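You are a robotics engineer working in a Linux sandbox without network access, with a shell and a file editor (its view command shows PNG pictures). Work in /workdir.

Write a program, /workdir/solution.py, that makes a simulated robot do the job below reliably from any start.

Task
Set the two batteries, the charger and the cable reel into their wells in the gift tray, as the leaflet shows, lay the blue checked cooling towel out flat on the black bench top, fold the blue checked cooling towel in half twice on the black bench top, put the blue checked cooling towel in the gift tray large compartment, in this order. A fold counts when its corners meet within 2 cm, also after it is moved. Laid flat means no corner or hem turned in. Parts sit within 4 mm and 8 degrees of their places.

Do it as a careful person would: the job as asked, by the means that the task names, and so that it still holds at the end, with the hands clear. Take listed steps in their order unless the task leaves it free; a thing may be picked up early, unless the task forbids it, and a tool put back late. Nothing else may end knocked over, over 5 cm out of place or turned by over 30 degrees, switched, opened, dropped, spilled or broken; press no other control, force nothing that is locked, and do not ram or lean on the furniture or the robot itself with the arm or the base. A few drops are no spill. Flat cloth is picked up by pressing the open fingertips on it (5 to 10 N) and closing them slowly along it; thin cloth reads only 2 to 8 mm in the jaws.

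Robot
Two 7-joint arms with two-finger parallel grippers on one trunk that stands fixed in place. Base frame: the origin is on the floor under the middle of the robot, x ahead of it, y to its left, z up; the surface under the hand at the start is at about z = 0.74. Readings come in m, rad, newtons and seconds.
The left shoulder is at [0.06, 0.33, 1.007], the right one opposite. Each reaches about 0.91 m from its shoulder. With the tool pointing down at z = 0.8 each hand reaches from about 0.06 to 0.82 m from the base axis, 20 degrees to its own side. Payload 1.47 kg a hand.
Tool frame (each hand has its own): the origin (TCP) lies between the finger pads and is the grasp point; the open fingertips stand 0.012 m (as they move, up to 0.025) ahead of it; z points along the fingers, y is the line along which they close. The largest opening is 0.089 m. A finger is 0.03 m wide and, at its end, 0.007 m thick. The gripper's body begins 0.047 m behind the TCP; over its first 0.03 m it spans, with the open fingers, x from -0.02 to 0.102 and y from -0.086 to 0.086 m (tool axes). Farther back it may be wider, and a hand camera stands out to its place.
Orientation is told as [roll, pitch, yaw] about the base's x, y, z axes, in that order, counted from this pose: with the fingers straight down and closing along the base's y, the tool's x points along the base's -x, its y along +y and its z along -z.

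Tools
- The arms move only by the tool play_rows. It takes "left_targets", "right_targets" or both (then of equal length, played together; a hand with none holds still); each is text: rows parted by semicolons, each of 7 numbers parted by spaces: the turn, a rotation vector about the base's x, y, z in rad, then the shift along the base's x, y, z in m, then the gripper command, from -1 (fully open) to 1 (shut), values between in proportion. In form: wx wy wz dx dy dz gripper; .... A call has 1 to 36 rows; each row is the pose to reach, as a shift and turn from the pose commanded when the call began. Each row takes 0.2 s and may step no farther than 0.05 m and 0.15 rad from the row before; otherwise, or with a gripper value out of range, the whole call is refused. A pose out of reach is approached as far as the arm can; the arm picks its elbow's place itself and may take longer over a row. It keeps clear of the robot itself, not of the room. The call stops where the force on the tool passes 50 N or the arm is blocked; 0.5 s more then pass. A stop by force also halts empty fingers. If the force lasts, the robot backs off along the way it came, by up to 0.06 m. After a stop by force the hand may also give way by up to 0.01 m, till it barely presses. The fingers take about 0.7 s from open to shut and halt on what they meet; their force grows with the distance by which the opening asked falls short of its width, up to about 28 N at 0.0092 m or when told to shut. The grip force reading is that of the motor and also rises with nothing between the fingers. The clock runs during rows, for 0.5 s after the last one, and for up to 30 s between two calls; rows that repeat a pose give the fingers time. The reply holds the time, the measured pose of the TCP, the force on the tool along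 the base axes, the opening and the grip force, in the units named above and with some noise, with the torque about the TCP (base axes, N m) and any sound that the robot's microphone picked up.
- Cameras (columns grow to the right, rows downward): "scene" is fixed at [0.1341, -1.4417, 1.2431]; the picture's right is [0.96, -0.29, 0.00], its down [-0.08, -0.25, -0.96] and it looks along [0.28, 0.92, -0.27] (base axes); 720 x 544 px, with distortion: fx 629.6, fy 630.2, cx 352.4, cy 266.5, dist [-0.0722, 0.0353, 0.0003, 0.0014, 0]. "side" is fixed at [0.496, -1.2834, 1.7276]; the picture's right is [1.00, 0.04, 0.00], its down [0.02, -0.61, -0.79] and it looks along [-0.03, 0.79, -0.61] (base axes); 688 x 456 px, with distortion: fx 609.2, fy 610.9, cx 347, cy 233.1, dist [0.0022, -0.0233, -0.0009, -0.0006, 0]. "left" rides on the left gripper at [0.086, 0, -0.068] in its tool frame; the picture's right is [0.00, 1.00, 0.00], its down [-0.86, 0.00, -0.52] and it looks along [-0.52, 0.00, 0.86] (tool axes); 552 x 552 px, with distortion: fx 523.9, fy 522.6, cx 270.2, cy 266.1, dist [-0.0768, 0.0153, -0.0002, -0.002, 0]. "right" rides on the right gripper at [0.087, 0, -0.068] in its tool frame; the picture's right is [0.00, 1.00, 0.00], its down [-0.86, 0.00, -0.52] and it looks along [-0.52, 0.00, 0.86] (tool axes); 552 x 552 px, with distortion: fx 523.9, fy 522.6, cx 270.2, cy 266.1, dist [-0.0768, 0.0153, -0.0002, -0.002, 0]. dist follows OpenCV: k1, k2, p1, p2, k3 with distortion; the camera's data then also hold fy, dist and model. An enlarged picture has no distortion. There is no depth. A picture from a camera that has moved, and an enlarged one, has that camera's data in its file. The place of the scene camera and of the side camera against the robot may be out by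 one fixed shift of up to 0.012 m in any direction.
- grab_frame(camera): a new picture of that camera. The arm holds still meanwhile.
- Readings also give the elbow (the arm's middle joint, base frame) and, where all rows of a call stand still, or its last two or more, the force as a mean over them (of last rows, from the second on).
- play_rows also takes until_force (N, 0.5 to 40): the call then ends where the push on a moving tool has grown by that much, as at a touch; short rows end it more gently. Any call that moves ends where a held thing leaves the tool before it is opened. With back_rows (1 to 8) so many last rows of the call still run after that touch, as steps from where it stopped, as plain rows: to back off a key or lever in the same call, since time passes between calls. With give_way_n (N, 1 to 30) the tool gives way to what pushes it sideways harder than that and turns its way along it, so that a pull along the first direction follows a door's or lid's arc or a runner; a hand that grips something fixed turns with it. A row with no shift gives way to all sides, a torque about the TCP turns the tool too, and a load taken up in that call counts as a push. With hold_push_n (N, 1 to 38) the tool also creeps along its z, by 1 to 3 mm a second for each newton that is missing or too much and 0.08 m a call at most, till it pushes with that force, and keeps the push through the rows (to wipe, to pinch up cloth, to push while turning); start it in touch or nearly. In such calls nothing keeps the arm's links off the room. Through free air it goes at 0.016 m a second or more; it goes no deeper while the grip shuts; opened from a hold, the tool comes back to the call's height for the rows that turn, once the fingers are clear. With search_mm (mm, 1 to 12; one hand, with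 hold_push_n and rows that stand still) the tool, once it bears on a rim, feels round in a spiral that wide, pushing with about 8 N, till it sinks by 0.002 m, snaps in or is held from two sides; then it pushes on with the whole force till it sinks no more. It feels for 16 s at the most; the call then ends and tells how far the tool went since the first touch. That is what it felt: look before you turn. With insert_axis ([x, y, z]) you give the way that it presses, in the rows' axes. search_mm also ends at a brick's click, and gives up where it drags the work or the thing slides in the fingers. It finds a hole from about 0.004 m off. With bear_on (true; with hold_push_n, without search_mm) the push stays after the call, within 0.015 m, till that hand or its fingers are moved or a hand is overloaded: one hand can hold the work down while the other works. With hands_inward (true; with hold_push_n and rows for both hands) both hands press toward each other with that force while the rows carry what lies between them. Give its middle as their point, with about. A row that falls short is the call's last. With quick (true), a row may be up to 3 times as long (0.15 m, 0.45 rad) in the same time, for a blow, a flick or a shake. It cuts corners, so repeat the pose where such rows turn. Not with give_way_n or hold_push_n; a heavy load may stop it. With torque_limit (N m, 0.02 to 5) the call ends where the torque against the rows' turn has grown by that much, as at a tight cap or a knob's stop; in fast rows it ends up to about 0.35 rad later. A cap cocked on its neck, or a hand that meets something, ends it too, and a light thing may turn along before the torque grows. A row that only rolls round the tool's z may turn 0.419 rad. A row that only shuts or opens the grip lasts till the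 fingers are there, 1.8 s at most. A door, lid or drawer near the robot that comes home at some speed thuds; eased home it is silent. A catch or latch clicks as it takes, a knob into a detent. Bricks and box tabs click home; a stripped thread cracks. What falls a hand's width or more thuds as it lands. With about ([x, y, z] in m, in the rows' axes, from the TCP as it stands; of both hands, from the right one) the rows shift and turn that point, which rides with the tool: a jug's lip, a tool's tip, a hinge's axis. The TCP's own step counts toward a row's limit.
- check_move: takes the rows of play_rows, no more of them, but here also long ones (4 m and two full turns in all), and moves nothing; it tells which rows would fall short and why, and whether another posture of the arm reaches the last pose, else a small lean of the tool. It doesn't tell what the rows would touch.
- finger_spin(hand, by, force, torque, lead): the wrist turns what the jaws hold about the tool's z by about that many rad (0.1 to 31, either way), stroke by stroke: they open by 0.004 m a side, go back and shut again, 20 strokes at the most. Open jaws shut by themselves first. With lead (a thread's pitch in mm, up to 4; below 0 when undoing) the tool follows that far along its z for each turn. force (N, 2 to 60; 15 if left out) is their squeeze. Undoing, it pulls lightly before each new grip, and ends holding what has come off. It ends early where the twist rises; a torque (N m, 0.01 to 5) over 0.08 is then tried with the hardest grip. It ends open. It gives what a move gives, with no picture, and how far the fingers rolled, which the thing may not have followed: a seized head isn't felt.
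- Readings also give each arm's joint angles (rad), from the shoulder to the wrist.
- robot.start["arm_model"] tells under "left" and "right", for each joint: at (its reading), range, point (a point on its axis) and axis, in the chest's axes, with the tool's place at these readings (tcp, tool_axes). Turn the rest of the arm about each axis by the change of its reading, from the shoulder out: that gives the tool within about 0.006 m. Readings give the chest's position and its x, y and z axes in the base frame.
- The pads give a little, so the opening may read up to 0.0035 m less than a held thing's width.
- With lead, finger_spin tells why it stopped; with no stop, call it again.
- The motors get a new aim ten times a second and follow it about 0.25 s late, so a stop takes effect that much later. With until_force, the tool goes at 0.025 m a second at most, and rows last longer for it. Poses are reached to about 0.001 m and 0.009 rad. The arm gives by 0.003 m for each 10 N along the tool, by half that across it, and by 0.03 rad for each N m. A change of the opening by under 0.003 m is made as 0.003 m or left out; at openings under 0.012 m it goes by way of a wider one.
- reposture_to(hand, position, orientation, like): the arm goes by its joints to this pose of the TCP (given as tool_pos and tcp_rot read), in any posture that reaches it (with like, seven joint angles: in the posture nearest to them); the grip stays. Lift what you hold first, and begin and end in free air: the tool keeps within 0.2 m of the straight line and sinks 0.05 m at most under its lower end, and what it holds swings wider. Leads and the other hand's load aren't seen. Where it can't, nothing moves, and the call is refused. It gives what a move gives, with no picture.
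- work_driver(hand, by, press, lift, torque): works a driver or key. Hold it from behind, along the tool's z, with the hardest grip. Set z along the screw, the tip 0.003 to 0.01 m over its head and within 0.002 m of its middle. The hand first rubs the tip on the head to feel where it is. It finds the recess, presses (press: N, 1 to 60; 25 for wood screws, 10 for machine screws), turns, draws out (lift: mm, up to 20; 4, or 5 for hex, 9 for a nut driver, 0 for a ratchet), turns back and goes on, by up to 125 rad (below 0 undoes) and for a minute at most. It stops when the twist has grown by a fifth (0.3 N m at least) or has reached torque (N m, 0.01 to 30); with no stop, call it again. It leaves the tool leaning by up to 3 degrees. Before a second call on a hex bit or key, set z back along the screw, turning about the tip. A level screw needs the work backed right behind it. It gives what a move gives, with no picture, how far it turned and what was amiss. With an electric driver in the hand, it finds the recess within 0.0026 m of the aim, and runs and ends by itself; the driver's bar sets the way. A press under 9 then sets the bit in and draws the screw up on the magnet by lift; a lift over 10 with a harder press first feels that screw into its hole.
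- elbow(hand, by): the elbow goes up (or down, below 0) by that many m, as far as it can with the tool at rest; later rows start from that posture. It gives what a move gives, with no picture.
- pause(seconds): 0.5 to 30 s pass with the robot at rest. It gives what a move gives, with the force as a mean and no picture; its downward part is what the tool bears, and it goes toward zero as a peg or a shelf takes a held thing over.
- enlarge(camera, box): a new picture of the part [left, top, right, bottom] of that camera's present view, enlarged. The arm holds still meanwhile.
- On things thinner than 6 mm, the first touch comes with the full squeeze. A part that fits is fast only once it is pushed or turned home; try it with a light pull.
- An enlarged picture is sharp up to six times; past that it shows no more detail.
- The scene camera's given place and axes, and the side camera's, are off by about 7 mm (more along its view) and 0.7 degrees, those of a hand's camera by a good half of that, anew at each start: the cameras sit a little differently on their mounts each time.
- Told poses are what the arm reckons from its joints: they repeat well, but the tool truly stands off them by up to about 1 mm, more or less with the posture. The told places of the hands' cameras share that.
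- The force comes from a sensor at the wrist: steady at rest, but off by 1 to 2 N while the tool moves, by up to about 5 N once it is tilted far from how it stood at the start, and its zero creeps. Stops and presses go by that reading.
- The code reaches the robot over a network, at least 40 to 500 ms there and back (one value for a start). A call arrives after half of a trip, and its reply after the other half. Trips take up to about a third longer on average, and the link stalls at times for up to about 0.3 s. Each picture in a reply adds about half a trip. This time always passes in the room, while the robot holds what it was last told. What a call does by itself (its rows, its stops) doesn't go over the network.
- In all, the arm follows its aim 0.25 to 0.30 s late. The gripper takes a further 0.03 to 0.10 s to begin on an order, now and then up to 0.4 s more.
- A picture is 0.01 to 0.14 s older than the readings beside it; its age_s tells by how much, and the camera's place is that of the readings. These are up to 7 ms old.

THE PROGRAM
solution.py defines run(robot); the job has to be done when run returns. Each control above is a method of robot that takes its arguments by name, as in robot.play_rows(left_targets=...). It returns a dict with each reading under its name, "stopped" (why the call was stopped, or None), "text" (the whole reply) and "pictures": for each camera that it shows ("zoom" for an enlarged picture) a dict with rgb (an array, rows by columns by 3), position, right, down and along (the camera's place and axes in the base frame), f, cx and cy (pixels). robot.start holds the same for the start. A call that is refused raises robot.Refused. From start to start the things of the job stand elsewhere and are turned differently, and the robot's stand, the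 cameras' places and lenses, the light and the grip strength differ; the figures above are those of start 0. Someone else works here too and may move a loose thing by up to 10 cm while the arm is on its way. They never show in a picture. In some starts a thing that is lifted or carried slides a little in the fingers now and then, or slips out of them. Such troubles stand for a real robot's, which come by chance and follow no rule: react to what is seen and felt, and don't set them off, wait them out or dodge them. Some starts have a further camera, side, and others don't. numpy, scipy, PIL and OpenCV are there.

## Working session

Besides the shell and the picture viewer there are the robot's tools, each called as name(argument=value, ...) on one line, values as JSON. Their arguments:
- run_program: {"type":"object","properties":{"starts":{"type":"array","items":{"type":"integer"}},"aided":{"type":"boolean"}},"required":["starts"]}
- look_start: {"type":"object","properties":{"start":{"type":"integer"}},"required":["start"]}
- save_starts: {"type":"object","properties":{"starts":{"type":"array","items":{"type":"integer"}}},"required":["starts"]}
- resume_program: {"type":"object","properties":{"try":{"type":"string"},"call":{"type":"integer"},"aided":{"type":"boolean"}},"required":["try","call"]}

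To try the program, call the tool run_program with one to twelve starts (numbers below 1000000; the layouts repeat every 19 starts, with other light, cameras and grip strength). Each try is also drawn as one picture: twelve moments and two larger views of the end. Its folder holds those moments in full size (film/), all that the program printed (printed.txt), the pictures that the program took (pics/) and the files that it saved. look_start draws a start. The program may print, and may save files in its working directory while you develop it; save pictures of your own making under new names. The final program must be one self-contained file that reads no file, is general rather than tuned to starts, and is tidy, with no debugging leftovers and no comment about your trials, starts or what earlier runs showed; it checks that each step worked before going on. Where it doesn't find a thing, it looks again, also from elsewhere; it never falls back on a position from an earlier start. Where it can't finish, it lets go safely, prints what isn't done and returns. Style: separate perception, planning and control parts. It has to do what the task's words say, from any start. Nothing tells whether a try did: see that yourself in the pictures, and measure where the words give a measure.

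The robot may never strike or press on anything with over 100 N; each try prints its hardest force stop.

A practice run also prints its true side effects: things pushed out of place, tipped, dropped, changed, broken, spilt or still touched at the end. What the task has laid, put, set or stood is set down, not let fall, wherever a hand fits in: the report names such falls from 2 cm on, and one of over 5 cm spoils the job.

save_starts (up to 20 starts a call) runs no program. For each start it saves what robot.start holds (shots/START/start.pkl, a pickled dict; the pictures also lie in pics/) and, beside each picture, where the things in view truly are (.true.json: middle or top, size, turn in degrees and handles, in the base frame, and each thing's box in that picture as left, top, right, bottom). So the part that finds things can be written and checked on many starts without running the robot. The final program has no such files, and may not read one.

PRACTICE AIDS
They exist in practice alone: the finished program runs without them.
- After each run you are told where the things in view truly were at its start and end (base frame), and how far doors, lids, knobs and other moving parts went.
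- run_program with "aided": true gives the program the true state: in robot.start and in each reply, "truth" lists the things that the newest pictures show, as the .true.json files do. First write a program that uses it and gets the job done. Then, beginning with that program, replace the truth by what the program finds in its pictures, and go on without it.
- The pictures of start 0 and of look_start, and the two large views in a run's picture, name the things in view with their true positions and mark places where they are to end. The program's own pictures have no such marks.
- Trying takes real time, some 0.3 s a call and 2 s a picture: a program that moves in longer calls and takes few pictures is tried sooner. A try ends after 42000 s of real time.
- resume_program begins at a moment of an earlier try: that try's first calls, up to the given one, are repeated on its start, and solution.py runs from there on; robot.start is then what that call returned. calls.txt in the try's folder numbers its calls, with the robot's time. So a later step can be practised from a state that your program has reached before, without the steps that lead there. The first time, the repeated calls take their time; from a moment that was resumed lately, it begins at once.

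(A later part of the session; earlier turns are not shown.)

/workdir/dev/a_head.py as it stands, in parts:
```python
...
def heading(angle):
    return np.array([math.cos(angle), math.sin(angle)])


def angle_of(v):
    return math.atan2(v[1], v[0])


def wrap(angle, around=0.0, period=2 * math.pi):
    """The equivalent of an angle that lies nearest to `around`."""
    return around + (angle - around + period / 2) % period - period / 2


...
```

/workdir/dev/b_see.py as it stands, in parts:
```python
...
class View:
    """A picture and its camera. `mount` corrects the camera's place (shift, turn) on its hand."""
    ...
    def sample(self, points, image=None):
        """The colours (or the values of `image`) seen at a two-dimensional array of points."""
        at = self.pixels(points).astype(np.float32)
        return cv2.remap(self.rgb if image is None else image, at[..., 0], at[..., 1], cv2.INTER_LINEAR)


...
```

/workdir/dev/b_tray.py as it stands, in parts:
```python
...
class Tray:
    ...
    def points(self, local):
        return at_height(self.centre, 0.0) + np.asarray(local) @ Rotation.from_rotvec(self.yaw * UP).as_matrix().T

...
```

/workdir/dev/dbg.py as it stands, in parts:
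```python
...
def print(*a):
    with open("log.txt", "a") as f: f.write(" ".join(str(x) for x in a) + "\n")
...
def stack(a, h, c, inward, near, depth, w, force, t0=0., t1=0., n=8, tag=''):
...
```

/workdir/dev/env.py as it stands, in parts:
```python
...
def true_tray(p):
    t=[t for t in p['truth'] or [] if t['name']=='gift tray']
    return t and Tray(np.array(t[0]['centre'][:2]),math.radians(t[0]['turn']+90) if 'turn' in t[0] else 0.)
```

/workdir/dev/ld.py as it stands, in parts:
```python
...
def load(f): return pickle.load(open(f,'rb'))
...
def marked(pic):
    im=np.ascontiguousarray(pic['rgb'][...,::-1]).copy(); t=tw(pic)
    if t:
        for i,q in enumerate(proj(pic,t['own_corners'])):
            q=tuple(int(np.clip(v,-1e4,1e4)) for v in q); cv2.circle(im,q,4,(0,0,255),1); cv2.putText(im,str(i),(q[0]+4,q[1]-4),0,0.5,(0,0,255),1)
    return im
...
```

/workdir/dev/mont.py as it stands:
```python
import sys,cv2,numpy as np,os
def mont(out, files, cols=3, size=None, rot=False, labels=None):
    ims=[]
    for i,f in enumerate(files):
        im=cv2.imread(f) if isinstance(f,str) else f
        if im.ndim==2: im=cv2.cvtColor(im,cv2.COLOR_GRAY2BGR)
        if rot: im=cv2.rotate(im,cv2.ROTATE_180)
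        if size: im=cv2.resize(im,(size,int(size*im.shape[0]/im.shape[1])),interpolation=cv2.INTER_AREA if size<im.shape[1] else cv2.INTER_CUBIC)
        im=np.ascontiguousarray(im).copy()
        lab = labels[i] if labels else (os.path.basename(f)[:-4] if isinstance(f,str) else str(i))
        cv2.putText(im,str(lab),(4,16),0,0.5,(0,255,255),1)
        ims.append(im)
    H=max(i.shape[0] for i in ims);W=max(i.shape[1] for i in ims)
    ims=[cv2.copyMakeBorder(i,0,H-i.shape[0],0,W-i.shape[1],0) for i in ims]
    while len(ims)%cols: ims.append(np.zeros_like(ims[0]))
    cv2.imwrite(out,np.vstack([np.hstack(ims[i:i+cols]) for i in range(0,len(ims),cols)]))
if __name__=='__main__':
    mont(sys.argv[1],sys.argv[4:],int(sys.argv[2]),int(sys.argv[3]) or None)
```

```bash
cd /workdir/dev; cat pl.sh raw.py env.py t14.py; cat ../runs/047_start5/log.txt | cut -c1-170
```

```text
#!/bin/bash
# pl.sh GLOB [exclude]
for d in /workdir/runs/$1; do echo "== $(basename $d)"; grep -v "${2:-^mount\|^white\|^held\|^lowered\|^seated}" $d/log.txt | sed 's/\b0\.\([0-9]\)/.\1/g; s/ real [0-9]*//' | cut -c1-${3:-150}; done
from ld import *
ims=[];lab=[]
for a in sys.argv[3:]:
    run,nums=a.split(':'); r,s=run.split('s')
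    for n in nums.split(','):
        p=load(glob.glob('/workdir/runs/%s_start%s/snap_%03d_*.pkl'%(r,s,int(n)))[0])
        ims.append(marked(p)); lab.append('%s:%s'%(run,n))
mont('/workdir/v/a.jpg',ims,int(sys.argv[1]),int(sys.argv[2]),labels=lab)
import sys; sys.path.insert(0,'/workdir/dev')
from ld import *
import os,time
for _f in ('a_head','b_see','b_tray','b_cloth','c_plan','c_cloth'):
    if os.path.exists('/workdir/dev/%s.py'%_f): exec(compile(open('/workdir/dev/%s.py'%_f).read(),_f,'exec'))
np.set_printoptions(precision=4,suppress=True,linewidth=160)
def draw(sh, tw=None, half=None):
    im=np.clip(sh.rgb[...,::-1]*(0.5+0.5*sh.known[...,None]),0,255).astype(np.uint8).copy()
    px=lambda p: tuple(int(round(v)) for v in (np.asarray(p)[:2]-sh.origin)/sh.cell)
    for p,s in zip(sh.outline,sh.sure): cv2.circle(im,px(p),0,(0,255,0) if s else (0,0,255),1)
    if tw:
        for c in tw['own_corners']: cv2.circle(im,px(c),3,(255,0,255),-1)
    for c in sh.corners:
        for d in (heading(angle_of(c.inward)+.785),heading(angle_of(c.inward)-.785)): cv2.line(im,px(c.p),px(c.p+d*.03),(0,160,255),2)
    if sh.shape: cv2.polylines(im,[np.array([px(p) for p in sh.shape.points])],True,(0,0,255),1)
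    if len(sh.outline):
        m=(sh.outline.max(0)+sh.outline.min(0))/2; h=int((half or np.ptp(sh.outline,axis=0).max()/2+.03)/sh.cell); cx,cy=px(m)
        im=cv2.copyMakeBorder(im,h,h,h,h,0)[cy:cy+2*h,cx:cx+2*h]
    else: m=sh.origin+340*sh.cell; h=340
    im=cv2.resize(im.transpose(1,0,2)[::-1,::-1],(400,400),interpolation=cv2.INTER_AREA).copy()
    for c in sh.corners:
        q=200-(c.p-m)[::-1]/sh.cell/h*200; cv2.putText(im,'%.2f b%.0f'%(c.score,c.blunt*1000),(int(np.clip(q[0]-30,0,320)),int(np.clip(q[1]-8,30,390))),0,.45,(0,255,255),1)
    if sh.shape: cv2.putText(im,'%s r%.0f b%s'%((sh.shape.sides*1000).round().astype(int),sh.shape.ragged*1000,[round(c.blunt*1000) for c in sh.shape.corners]),(4,394),0,.45,(255,255,255),1)
    return im
def note(*a): print(*a)
def true_tray(p):
    t=[t for t in p['truth'] or [] if t['name']=='gift tray']
    return t and Tray(np.array(t[0]['centre'][:2]),math.radians(t[0]['turn']+90) if 'turn' in t[0] else 0.)
from env import *
ims=[];lab=[]
for a in sys.argv[3:]:
    run,k,ns,nums=a.split(':'); r,s=run.split('s'); kind={'b':BATTERY,'c':CHARGER,'r':REEL}[k]
    for n in nums.split(','):
        p=load(glob.glob('/workdir/runs/%s_start%s/snap_%03d_*.pkl'%(r,s,int(n)))[0]); v=View(p,p['mount']); tray=true_tray(p)
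        o=find_stray(v,kind,tray,[tray.seat(w) for w in WELLS[:int(ns)]]); im=marked(p)
        if o is not None: cv2.polylines(im,[np.int32(v.pixels(np.c_[o,np.full(len(o),TRAY_FLOOR+kind.height)]))],True,(0,0,255),1)
        ims.append(im); lab.append('%s:%s'%(run,n))
mont('/workdir/v/a.jpg',ims,int(sys.argv[1]),int(sys.argv[2]),labels=lab)
mount cable reel [ 3.8 -0.5  3.5 -4.7  8.4  6.1] [0.3 0.2 0.2 0.2 0.3 0.3 0.3]
mount cable reel [-0.5 -1.   2.3 -6.6 -0.7 -2.3] [0.5 0.4 0.5 0.4 0.5 0.5 0.4]
< get_to_know snap 20 t 104 real 101 None
DROPPED battery 22 [-0.125 -0.046] (((0.363 -0.236 0.749) 169) ((0.325 -0.209 0.749) 0))
< try_to_set snap 23 t 129 real 124 False
stray 25 ([ 0.35  -0.215] 2.237 0.105 0.055) (((0.363 -0.236 0.749) 169) ((0.325 -0.209 0.749) 0))
stray 26 ([ 0.349 -0.216] 2.235 0.104 0.053) (((0.363 -0.236 0.749) 169) ((0.325 -0.209 0.749) 0))
< take_out snap 27 t 158 real 152 False
stray 27 ([ 0.359 -0.218] 2.095 0.118 0.043) (((0.373 -0.244 0.750) 124) ((0.335 -0.200 0.750) 39))
stray 28 ([ 0.359 -0.218] 2.098 0.117 0.044) (((0.373 -0.244 0.750) 124) ((0.335 -0.200 0.750) 39))
dragged [ 0.333 -0.231  0.782] [ 0.7 -1.4  2.4]
stray 29 ([ 0.374 -0.256] 1.571 0.037 0.014) (((0.373 -0.244 0.749) 120) ((0.331 -0.203 0.750) 3))
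stray 30 ([ 0.358 -0.219] 2.156 0.117 0.046) (((0.373 -0.244 0.749) 120) ((0.331 -0.203 0.750) 3))
dragged [ 0.333 -0.233  0.783] [ 1.7 -1.6  3.8]
stray 31 ([ 0.374 -0.255] 1.571 0.040 0.014) (((0.373 -0.244 0.749) 120) ((0.326 -0.207 0.750) 37))
stray 32 ([ 0.356 -0.22 ] 2.219 0.117 0.047) (((0.373 -0.244 0.749) 120) ((0.326 -0.207 0.750) 37))
< take_out snap 33 t 220 real 212 False
stray 33 ([ 0.358 -0.22 ] 2.141 0.123 0.043) (((0.372 -0.249 0.749) 120) ((0.332 -0.201 0.749) 0))
stray 34 ([ 0.356 -0.221] 2.146 0.122 0.042) (((0.372 -0.249 0.749) 120) ((0.332 -0.201 0.749) 0))
dragged [ 0.33  -0.236  0.78 ] [ 0.3  0.  -0.3]
stray 35 ([ 0.374 -0.259] 1.571 0.042 0.015) (((0.372 -0.249 0.749) 120) ((0.328 -0.205 0.749) 30))
stray 36 ([ 0.356 -0.223] 2.185 0.121 0.044) (((0.372 -0.249 0.749) 120) ((0.328 -0.205 0.749) 30))
dragged [ 0.329 -0.237  0.781] [ 0.1 -0.4 -0.1]
stray 37 ([ 0.374 -0.258] 1.648 0.044 0.015) (((0.372 -0.249 0.749) 120) ((0.321 -0.211 0.749) 90))
stray 38 ([ 0.353 -0.224] 2.276 0.121 0.047) (((0.372 -0.249 0.749) 120) ((0.321 -0.211 0.749) 90))
< take_out snap 39 t 282 real 270 False
stray 39 ([ 0.353 -0.226] 2.228 0.127 0.044) (((0.371 -0.255 0.749) 120) ((0.325 -0.206 0.749) 90))
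stray 40 ([ 0.351 -0.227] 2.225 0.126 0.043) (((0.371 -0.255 0.749) 120) ((0.325 -0.206 0.749) 90))
dragged [ 0.326 -0.241  0.779] [ 0.6 -0.3 -0.3]
stray 41 ([ 0.372 -0.261] 1.571 0.051 0.018) (((0.371 -0.255 0.749) 120) ((0.322 -0.210 0.749) 120))
stray 42 ([ 0.35  -0.229] 2.266 0.125 0.045) (((0.371 -0.255 0.749) 120) ((0.322 -0.210 0.749) 120))
dragged [ 0.324 -0.243  0.78 ] [ 0.5 -0.3 -0.2]
< clear_tray snap 43 t 322 real 309 False
held bat 45 [-0.7 -0.6 -0.1] 148 o 0.018 tray [ 0.6 -0.1] 0.237
lowered 0.202 [ 0.1 -0.1 -0.9]
seated 0.361
< try_to_set snap 46 t 352 real 339 True
stray 48 ([ 0.372 -0.261] 1.603 0.051 0.018) (((0.371 -0.255 0.749) 120) ((0.415 -0.290 0.753) 150))
stray 49 ([ 0.373 -0.255] 1.713 0.064 0.018) (((0.371 -0.255 0.749) 120) ((0.415 -0.290 0.753) 150))
taken 0.065 0.747 (((0.371 -0.255 0.749) 120) ((0.415 -0.290 0.753) 150))
< take_out snap 50 t 389 real 376 True
< clear_tray snap 50 t 389 real 376 False
DROPPED battery 52 [-0.039  0.004] (((0.470 -0.187 0.754) 119) ((0.416 -0.290 0.754) 148))
< try_to_set snap 53 t 411 real 395 False
stray 55 ([ 0.471 -0.187] 1.619 0.063 0.017) (((0.470 -0.187 0.754) 119) ((0.416 -0.290 0.754) 148))
stray 56 ([ 0.47  -0.187] 1.615 0.063 0.017) (((0.470 -0.187 0.754) 119) ((0.416 -0.290 0.754) 148))
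taken 0.065 0.751 (((0.470 -0.187 0.754) 119) ((0.416 -0.290 0.754) 148))
< take_out snap 57 t 447 real 429 True
< clear_tray snap 57 t 447 real 429 False
held bat 59 [ 0.5  0.6 -1.3] 120 o 0.018 tray [-0.2 -0.5] 0.334
lowered 0.302 [ 0.6 -0.4 -0.7]
seated 0.261
< try_to_set snap 60 t 479 real 459 True
white 134.905 132.648 132.648
stray 62 False (((0.404 -0.402 0.751) 16.000 0))
< clear_tray snap 63 t 490 real 470 False
DROPPED charger 67 [-0.004 -0.106] (((0.505 -0.297 0.766) -84.000 0))
< try_to_set snap 68 t 520 real 496 False
white 223.922 81.357 144.869
stray 70 ([ 0.504 -0.297] 1.681 0.054 0.037) (((0.505 -0.297 0.766) -84.000 0))
white 227.386 77.889 135.256
stray 71 ([ 0.505 -0.296] 1.670 0.053 0.037) (((0.505 -0.297 0.766) -84.000 0))
taken 0.036 0.761 (((0.505 -0.297 0.766) -84.000 0))
STOP stopped in row 5 (right hand): the held thing left the tool; the commanded pose is now the measured one 549.900 [ 0.498 -0.155  0.822]
< take_out snap 72 t 555 real 525 True
< clear_tray snap 72 t 555 real 525 False
STOP stopped in row 10 (left hand): the force on the tool passed its limit at 63 N (the readings are from after the stop) (hand on the other arm); the commanded pose is n
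STOP stopped in row 4 (left hand): the force on the tool passed its limit at 64 N (the readings are from after the stop) (hand on the other arm); the commanded pose is no
SHORT right [0.367 0.406 0.982] -2.057 [-0.199 -0.723] [0.371 0.406 0.985] -2.029 [-0.238 -0.715] (-1.658 -0.780 2.677 1.258 0.723 0.469 -0.380)
< try_to_set snap 93 t 651 real 598 False
white 203.438 76.282 141.800
stray 95 ([ 0.512 -0.284] 1.976 0.053 0.037) (((0.513 -0.285 0.762) -67.000 17))
white 184.678 100.522 121.481
stray 96 ([ 0.512 -0.286] 1.951 0.051 0.036) (((0.513 -0.285 0.762) -67.000 17))
taken 0.036 0.762 (((0.513 -0.285 0.762) -67.000 17))
< take_out snap 97 t 691 real 631 True
< clear_tray snap 97 t 691 real 631 False
held cha 99 [ 0.4  1.3 -0.1] 1 o 0.036 tray [-0.2  0. ] 0.298
lowered 0.027 [ 0.9 -0.3 -1.4]
seated 0.061
< try_to_set snap 100 t 727 real 659 True
stray 102 False (((0.350 0.033 0.749) 7.000 0))
< clear_tray snap 103 t 738 real 671 False
DROPPED cable reel 105 [ 0.013 -0.009] (((0.523 -0.200 0.753) -10.000 0))
< try_to_set snap 106 t 764 real 689 False
stray 108 ([ 0.523 -0.201] 1.571 0.047 0.045) (((0.523 -0.200 0.753) -10.000 0))
stray 109 ([ 0.523 -0.2  ] 1.571 0.046 0.045) (((0.523 -0.200 0.753) -10.000 0))
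taken 0.045 0.748 (((0.523 -0.200 0.753) -10.000 0))
< take_out snap 110 t 803 real 722 True
< clear_tray snap 110 t 803 real 722 False
STOP stopped in row 1 (right hand): the held thing left the tool; the commanded pose is now the measured one 816.300 [0.409 0.04  0.817]
held cab 112 [-208.5  327.7  -46. ] 0 o 0.026 tray [-0.5 -0.2] 0.330
< try_to_set snap 113 t 823 real 737 False
stray 115 False (((0.381 0.038 0.749) -11.000 0))
< clear_tray snap 116 t 835 real 748 False
held cab 120 [0.8 1.6 0. ] 1 o 0.045 tray [-1.  -0.5] 0.315
lowered -0.154 [ 0.3 -0.4 -1.2]
seated 0.161
< try_to_set snap 121 t 876 real 784 True
seated 0.161
seated 0.161
seated -0.039
seated 0.061
DONE
```

```bash
cd /workdir/dev; cat ld.py; python3 - <<'E'
from env import *
import glob
ims=[];lab=[]
for s in (5,8,0):
    f=sorted(glob.glob('/workdir/runs/047_start%d/snap_*'%s))[-1]; p=load(f); v=View(p,p['mount'])
    t=true_tray(p); print(s,[(x['name'][:3],x['centre'],x['yaw'],x['tilt']) for x in p['truth'] if 'batt' in x['name']])
    g=np.stack(np.meshgrid(np.arange(-130,-20,.2),np.arange(-150,-40,.2),[22],indexing='ij'),-1)[:,:,0]*.001+[0,0,.74]
    im=np.clip(v.sample(t.points(g))[::-1,::-1,::-1]*1.2,0,255).astype(np.uint8).copy(); ims.append(im); lab.append(str(s))
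mont('/workdir/v/a.jpg',ims,3,450,labels=lab)
E
```

```text
import pickle, glob, numpy as np, cv2, sys
sys.path.insert(0,'/workdir/dev')
from mont import mont
def load(f): return pickle.load(open(f,'rb'))
def proj(pic, P):
    d = np.asarray(P,float) - pic['position']
    z = d @ pic['along']; x = d @ pic['right'] / z; y = d @ pic['down'] / z
    k1, k2, p1, p2, k3 = pic.get('dist', np.zeros(5))
    r2 = x * x + y * y; k = 1 + k1 * r2 + k2 * r2 ** 2 + k3 * r2 ** 3
    xd = x * k + 2 * p1 * x * y + p2 * (r2 + 2 * x * x); yd = y * k + p1 * (r2 + 2 * y * y) + 2 * p2 * x * y
    return np.stack([pic['cx'] + pic['f'] * xd, pic['cy'] + pic.get('fy', pic['f']) * yd],-1)
def tw(pic):
    t=[t for t in pic.get('truth') or [] if 'towel' in t['name']]
    return t[0] if t else None
def ortho(pic, c, half=0.25, res=0.001, z=0.741):
    n=int(2*half/res); g=(np.arange(n)-n/2+0.5)*res
    X,Y=np.meshgrid(c[0]-g,c[1]-g,indexing='ij')
    uv=proj(pic,np.stack([X,Y,np.full_like(X,z)],-1)).astype(np.float32)
    return cv2.remap(pic['rgb'][...,::-1],uv[...,0],uv[...,1],cv2.INTER_CUBIC)
def marked(pic):
    im=np.ascontiguousarray(pic['rgb'][...,::-1]).copy(); t=tw(pic)
    if t:
        for i,q in enumerate(proj(pic,t['own_corners'])):
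            q=tuple(int(np.clip(v,-1e4,1e4)) for v in q); cv2.circle(im,q,4,(0,0,255),1); cv2.putText(im,str(i),(q[0]+4,q[1]-4),0,0.5,(0,0,255),1)
    return im
if __name__=='__main__':
    fs=[f for a in sys.argv[3:] for f in sorted(glob.glob(a))]
    mont('/workdir/v/a.jpg',[marked(load(f)) for f in fs],int(sys.argv[1]),int(sys.argv[2]),labels=[f.split('/')[-2][4:]+' '+f.split('/')[-1][5:-4] for f in fs])
5 [('gif', [0.458, -0.29, 0.754], 180.0, 120), ('gif', [0.416, -0.29, 0.753], -180.0, 150)]
8 [('gif', [0.508, -0.441, 0.754], 0.0, 30), ('gif', [0.467, -0.44, 0.753], 68.0, 90)]
0 [('gif', [0.366, -0.389, 0.754], 0.0, 62), ('gif', [0.409, -0.389, 0.753], 1.0, 60)]
```

View /workdir/v/a.jpg

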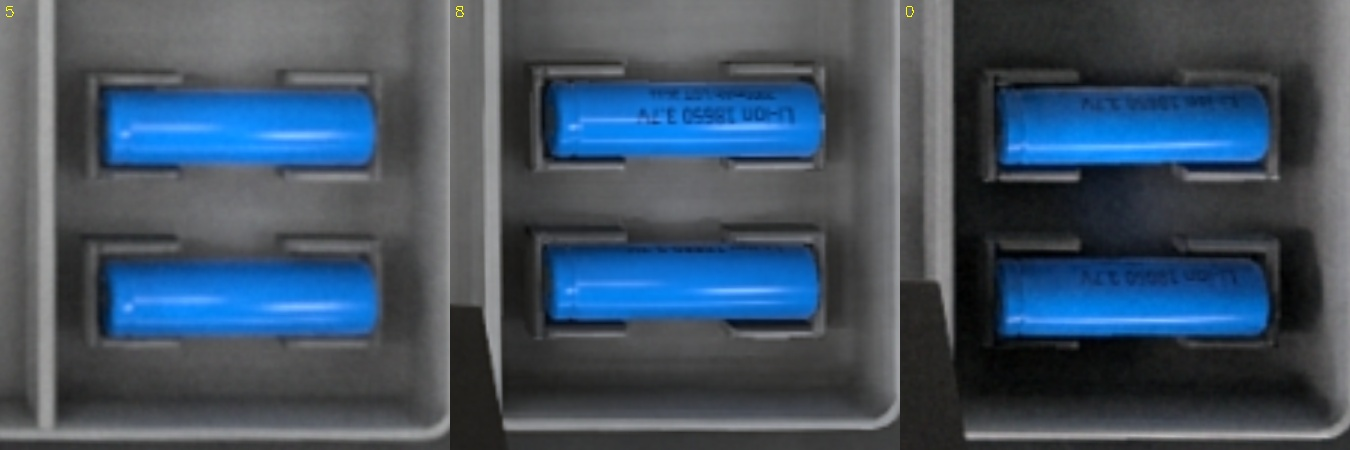

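```bash
cd /workdir/dev; python3 - <<'E'
import json,glob,numpy as np
np.set_printoptions(precision=3,suppress=True,linewidth=200)
for s in range(19):
    T={}
    for f in glob.glob('/workdir/shots/%d/pics/*.true.json'%s)+glob.glob('/workdir/shots/%d/*.true.json'%s):
        d=json.load(open(f)); d=d if isinstance(d,list) else d.get('things',d)
        for t in d: T[t['name']+str(np.round(t.get('centre',t.get('top',[0,0])),2))]=t
    if s==0:
        for t in T.values(): print({k:v for k,v in t.items() if k not in('box','own_corners')})
    tr=[t for t in T.values() if t['name']=='gift tray'][0]; c=np.array(tr['centre'])
    print(s,c[:2],tr['yaw'],[(t['name'][:3]+t['name'][-3:],(np.array(t['centre'])-c)[:2].round(2).tolist()) for t in T.values() if 'centre' in t and any(k in t['name'] for k in('leaf','batt','charg','reel','towel'))].__repr__().replace(' ','').replace("'",''))
E
```

```text
{'name': 'gift battery', 'centre': [0.278, 0.015, 0.749], 'size': [0.018, 0.065, 0.018], 'yaw': 154.0, 'tilt': 0, 'foot_top_z': [0.74, 0.758]}
{'name': 'gift battery', 'centre': [0.258, -0.27, 0.749], 'size': [0.018, 0.065, 0.018], 'yaw': -28.0, 'tilt': 0, 'foot_top_z': [0.74, 0.758]}
{'name': 'charger', 'centre': [0.265, -0.406, 0.751], 'size': [0.052, 0.036, 0.022], 'yaw': -78.0, 'tilt': 0, 'foot_top_z': [0.74, 0.762]}
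{'name': 'cable reel', 'centre': [0.434, -0.031, 0.749], 'size': [0.046, 0.046, 0.018], 'yaw': -34.0, 'tilt': 0, 'foot_top_z': [0.74, 0.758]}
{'name': 'blue checked cooling towel', 'centre': [0.558, 0.331, 0.759], 'corners': [[0.464, 0.298, 0.747], [0.678, 0.257, 0.755], [0.694, 0.401, 0.741], [0.484, 0.41, 0.747]], 'top_z': 0.809, 'lies_open': 0.3}
{'name': 'black bench top', 'top': [0.57, 0.03, 0.74], 'size': [1.18, 0.7], 'yaw': 90.0}
{'name': 'gift tray large compartment', 'top': [0.46, -0.241, 0.744], 'size': [0.196, 0.244], 'yaw': -90.0}
{'name': 'gift tray', 'centre': [0.46, -0.29, 0.755], 'size': [0.3, 0.25, 0.03], 'yaw': -90.0, 'tilt': 0, 'foot_top_z': [0.74, 0.77]}
{'name': 'leaflet', 'centre': [0.734, -0.309, 0.873], 'size': [0.42, 0.193, 0.265], 'yaw': -87.0, 'tilt': 0, 'foot_top_z': [0.74, 1.005]}
0 [ 0.46 -0.29] -90.0 [(gifery,[-0.18,0.3]),(gifery,[-0.2,0.02]),(chager,[-0.2,-0.12]),(cabeel,[-0.03,0.26]),(bluwel,[0.1,0.62]),(lealet,[0.27,-0.02])]
1 [ 0.61 -0.34] -90.0 [(gifery,[-0.07,0.24]),(gifery,[-0.21,0.08]),(chager,[-0.19,-0.07]),(cabeel,[-0.1,0.41]),(bluwel,[-0.04,0.68])]
2 [ 0.61 -0.34] -90.0 [(gifery,[-0.12,0.38]),(gifery,[-0.19,0.12]),(chager,[-0.19,-0.04]),(cabeel,[-0.03,0.24]),(bluwel,[0.04,0.72])]
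3 [ 0.51 -0.19] -90.0 [(gifery,[-0.22,0.02]),(gifery,[-0.19,0.15]),(chager,[-0.2,-0.16]),(cabeel,[-0.2,0.27]),(bluwel,[0.08,0.64]),(lealet,[0.34,0.06])]
4 [ 0.51 -0.24] -90.0 [(gifery,[-0.13,0.37]),(gifery,[-0.19,0.16]),(chager,[-0.08,-0.21]),(cabeel,[-0.08,0.24]),(bluwel,[0.06,0.67]),(lealet,[0.29,-0.0])]
5 [ 0.51 -0.19] -90.0 [(gifery,[-0.19,0.08]),(gifery,[-0.18,-0.02]),(chager,[-0.11,-0.21]),(cabeel,[-0.16,0.22]),(bluwel,[0.06,0.66])]
6 [ 0.51 -0.19] -90.0 [(gifery,[-0.02,0.41]),(gifery,[-0.19,0.15]),(chager,[-0.19,-0.07]),(cabeel,[-0.04,0.28]),(bluwel,[0.05,0.68]),(lealet,[0.26,0.05])]
7 [ 0.46 -0.29] -90.0 [(gifery,[-0.05,0.41]),(gifery,[-0.2,0.02]),(chager,[-0.08,-0.21]),(cabeel,[-0.18,0.21]),(bluwel,[-0.04,0.62]),(lealet,[0.32,0.05])]
8 [ 0.56 -0.34] -90.0 [(gifery,[-0.17,0.16]),(gifery,[-0.12,0.34]),(chager,[-0.19,-0.05]),(cabeel,[-0.04,0.3]),(bluwel,[0.07,0.73])]
9 [ 0.46 -0.19] -90.0 [(gifery,[-0.11,0.32]),(gifery,[-0.2,0.13]),(chager,[-0.17,-0.05]),(cabeel,[-0.07,0.21]),(bluwel,[0.03,0.62]),(lealet,[0.29,0.15])]
10 [ 0.51 -0.24] -90.0 [(gifery,[-0.23,-0.01]),(gifery,[-0.11,-0.22]),(chager,[-0.17,-0.04]),(cabeel,[-0.1,0.33]),(bluwel,[0.08,0.62])]
11 [ 0.56 -0.29] -90.0 [(gifery,[-0.07,0.28]),(gifery,[-0.21,-0.02]),(chager,[-0.2,-0.13]),(cabeel,[-0.15,0.34]),(bluwel,[0.06,0.64])]
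12 [ 0.56 -0.29] -90.0 [(gifery,[-0.22,0.02]),(gifery,[-0.14,0.21]),(chager,[-0.19,-0.1]),(cabeel,[-0.18,0.35]),(bluwel,[0.07,0.58]),(lealet,[0.27,0.1])]
13 [ 0.51 -0.24] -90.0 [(gifery,[-0.06,0.31]),(gifery,[-0.17,0.4]),(chager,[-0.17,-0.19]),(cabeel,[0.02,0.35]),(bluwel,[-0.02,0.67]),(lealet,[0.27,0.04])]
14 [ 0.56 -0.24] -90.0 [(gifery,[-0.03,0.38]),(gifery,[-0.16,0.24]),(chager,[-0.21,-0.12]),(cabeel,[-0.19,0.13]),(bluwel,[0.0,0.62])]
15 [ 0.51 -0.24] -90.0 [(gifery,[-0.17,0.34]),(gifery,[-0.21,0.2]),(chager,[-0.18,-0.13]),(cabeel,[-0.05,0.24]),(bluwel,[0.09,0.68])]
16 [ 0.46 -0.34] -90.0 [(gifery,[-0.21,0.14]),(gifery,[-0.18,0.05]),(chager,[-0.19,-0.13]),(cabeel,[-0.19,0.28]),(bluwel,[0.01,0.64]),(lealet,[0.29,0.02])]
17 [ 0.46 -0.24] -90.0 [(gifery,[-0.2,-0.2]),(gifery,[-0.09,0.23]),(chager,[-0.18,-0.06]),(cabeel,[-0.19,0.16]),(bluwel,[0.05,0.64]),(lealet,[0.28,0.06])]
18 [ 0.56 -0.49] -90.0 [(gifery,[0.02,0.29]),(gifery,[-0.21,0.09]),(chager,[-0.18,0.01]),(cabeel,[-0.11,0.23]),(bluwel,[-0.02,0.68])]
```

View /workdir/start0/pics/000_scene.png

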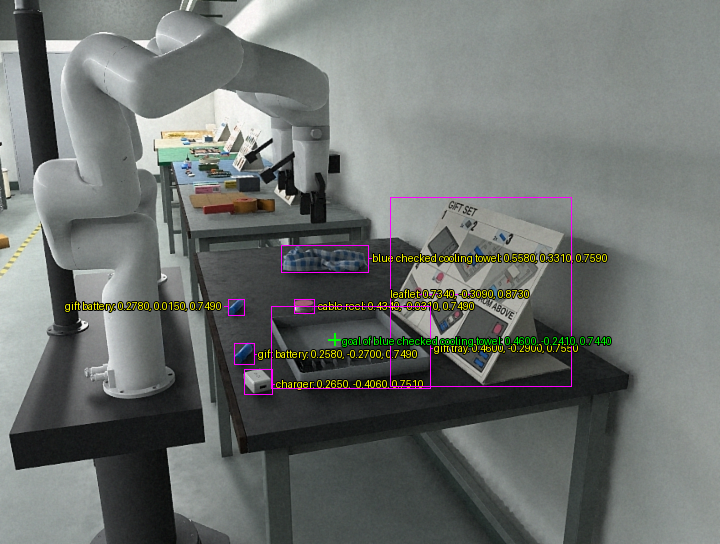

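```bash
cd /workdir/dev; ls ../runs/046*/; grep -h "at \|packed" ../runs/046*/log.txt | cut -c1-170; cat t13.py; python3 -c "import matplotlib; print(matplotlib.__version__)"
```

```text
calls.txt
film
film.png
log.txt
pics
printed.txt
snap_000_left.pkl
snap_001_right.pkl
snap_002_zs.pkl
snap_003_zs.pkl
snap_004_zs.pkl
snap_005_zs.pkl
snap_006_zs.pkl
snap_007_right.pkl
solution.py
state.pkl
at [ 0.599 -0.067] -5.882 [[0.414,-0.017,0.743],[0.409,-0.026,0.741],[0.413,-0.018,0.75],[0.412,-0.026,0.751]] 0.240 spread 13
at [ 0.436 -0.221] -90.052 [[0.498,-0.028,0.743],[0.489,-0.022,0.741],[0.497,-0.027,0.75],[0.49,-0.026,0.751]] 0.240 spread 13
at [ 0.386 -0.379] -96.381 [[0.453,-0.196,0.743],[0.444,-0.19,0.741],[0.452,-0.195,0.75],[0.445,-0.193,0.75]] 0.230 spread 13
at [ 0.52  -0.455] -52.839 [[0.432,-0.283,0.741],[0.422,-0.286,0.741],[0.432,-0.281,0.743],[0.423,-0.284,0.745]] 0.230 spread 11
at [ 0.633 -0.491] -33.772 [[0.485,-0.352,0.748],[0.479,-0.353,0.745],[0.486,-0.352,0.756],[0.481,-0.358,0.757]] 0.250 spread 13
packed 7 [ 0.558 -0.491] [[0.485,-0.352,0.748],[0.479,-0.353,0.745],[0.487,-0.352,0.755],[0.481,-0.358,0.757]] 0.260 spread 13
from env import *
from scipy.interpolate import CubicSpline
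def sim(pts, th, L=0.15):
    pts=np.array(pts); s=np.r_[0,np.cumsum(np.linalg.norm(np.diff(pts,axis=0),axis=1))]
    P=CubicSpline(s,pts)(np.linspace(0,s[-1],200)); T=[th]
    for a,b in zip(P,P[1:]):
        T.append(T[-1]+(b-a)@left_of(heading(T[-1]))/L)
    return P,np.array(T)
im=np.full((700,500,3),255,np.uint8); px=lambda p:(int(250+p[0]*700),int(540-p[1]*700))
cv2.rectangle(im,px((-.125,-.15)),px((.125,.15)),0); cv2.line(im,px((-.24,-.2)),px((-.24,.8)),0); cv2.line(im,px((.15,-.2)),px((.15,.36)),(0,0,255)); cv2.line(im,px((-.125,-.05)),px((.125,-.05)),0)
P,T=sim(eval(sys.argv[1]),math.radians(float(sys.argv[2])))
for p,t in list(zip(P,T))[::22]+[(P[-1],T[-1])]:
    a=heading(t+.634); b=heading(t+.634-math.pi/2); c=p+.025*(a+b)
    cv2.polylines(im,[np.array([px(q) for q in (c,c-.2*a,c-.2*a-.147*b,c-.147*b)])],True,(200,120,0))
cv2.polylines(im,[np.array([px(p) for p in P])],False,(0,0,255))
print(np.degrees(T[-1])); cv2.imwrite('/workdir/v/a.jpg',im)Traceback (most recent call last):
  File "<string>", line 1, in <module>
    import matplotlib; print(matplotlib.__version__)
    ^^^^^^^^^^^^^^^^^
ModuleNotFoundError: No module named 'matplotlib'
```

```bash
cd /workdir/dev; cat > t13.py <<'E'
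from env import *
from scipy.interpolate import BPoly
L=.14
def path(start,bearing,k0=.4,k1=.8):
    final=-math.atan2(.147,.2); first=start-L*heading(bearing); last=np.array([.067,-.003])-L*heading(final); way=np.linalg.norm(last-first)
    c=BPoly(np.array([first,first+k0*way*heading(bearing),last-k1*way*heading(final),last])[:,None],[0,1]); t=np.linspace(0,1,200)
    b=np.unwrap(np.arctan2(*c(t,1).T[::-1])); P=c(t)+L*np.c_[np.cos(b),np.sin(b)]
    return P,b
ims=[]
for st,k0,k1 in (((-.088,.365),.4,.8),((-.088,.40),.55,.9),((-.088,.5),.5,.8)):
  im=np.full((600,400,3),255,np.uint8); px=lambda p:(int(250+p[0]*700),int(460-p[1]*700))
  cv2.rectangle(im,px((-.125,-.15)),px((.125,.15)),0); cv2.line(im,px((-.24,-.2)),px((-.24,.8)),0); cv2.line(im,px((.15,-.2)),px((.15,.36)),(0,0,255)); cv2.line(im,px((-.125,-.05)),px((.125,-.05)),0)
  P,T=path(np.array(st),.935,k0,k1); s=np.r_[0,np.cumsum(np.linalg.norm(np.diff(P,axis=0),axis=1))]; I=np.searchsorted(s,np.linspace(0,s[-1]-1e-9,10))
  for p,t in zip(P[I],T[I]):
    a=heading(t+.634); b=heading(t+.634-math.pi/2); c=p+.02*(a+b)
    cv2.polylines(im,[np.array([px(q) for q in (c,c-.2*a,c-.2*a-.147*b,c-.147*b)])],True,(200,120,0))
  cv2.polylines(im,[np.array([px(p) for p in P])],False,(0,0,255)); ims.append(im)
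  d=np.diff(P,axis=0); st_=np.degrees([wrap(angle_of(x)-t) for x,t in zip(d,T)])
  print(np.degrees(T[I]).round(), st_[np.minimum(I,198)].round(), s[-1])
p=load(glob.glob('/workdir/runs/046*/snap_007*')[0]); ims.append(cv2.resize(marked(p),(600,600)))
cv2.imwrite('/workdir/v/a.jpg',np.hstack(ims))
E
python3 t13.py
```

```text
[ 54.  31.   4. -22. -48. -74. -75. -62. -48. -36.] [-24. -87. -91. -91. -89. -74.  27.  32.  31.  26.] 0.5729001868684964
[ 54.  32.  -3. -33. -64. -92. -84. -67. -50. -36.] [ -2. -89. -94. -94. -91. -56.  30.  34.  31.  24.] 0.6890601170235502
[ 54.  24. -10. -47. -84. -99. -87. -71. -52. -36.] [ -4. -92. -96. -94. -87.  14.  23.  29.  30.  25.] 0.8063779008635787
```

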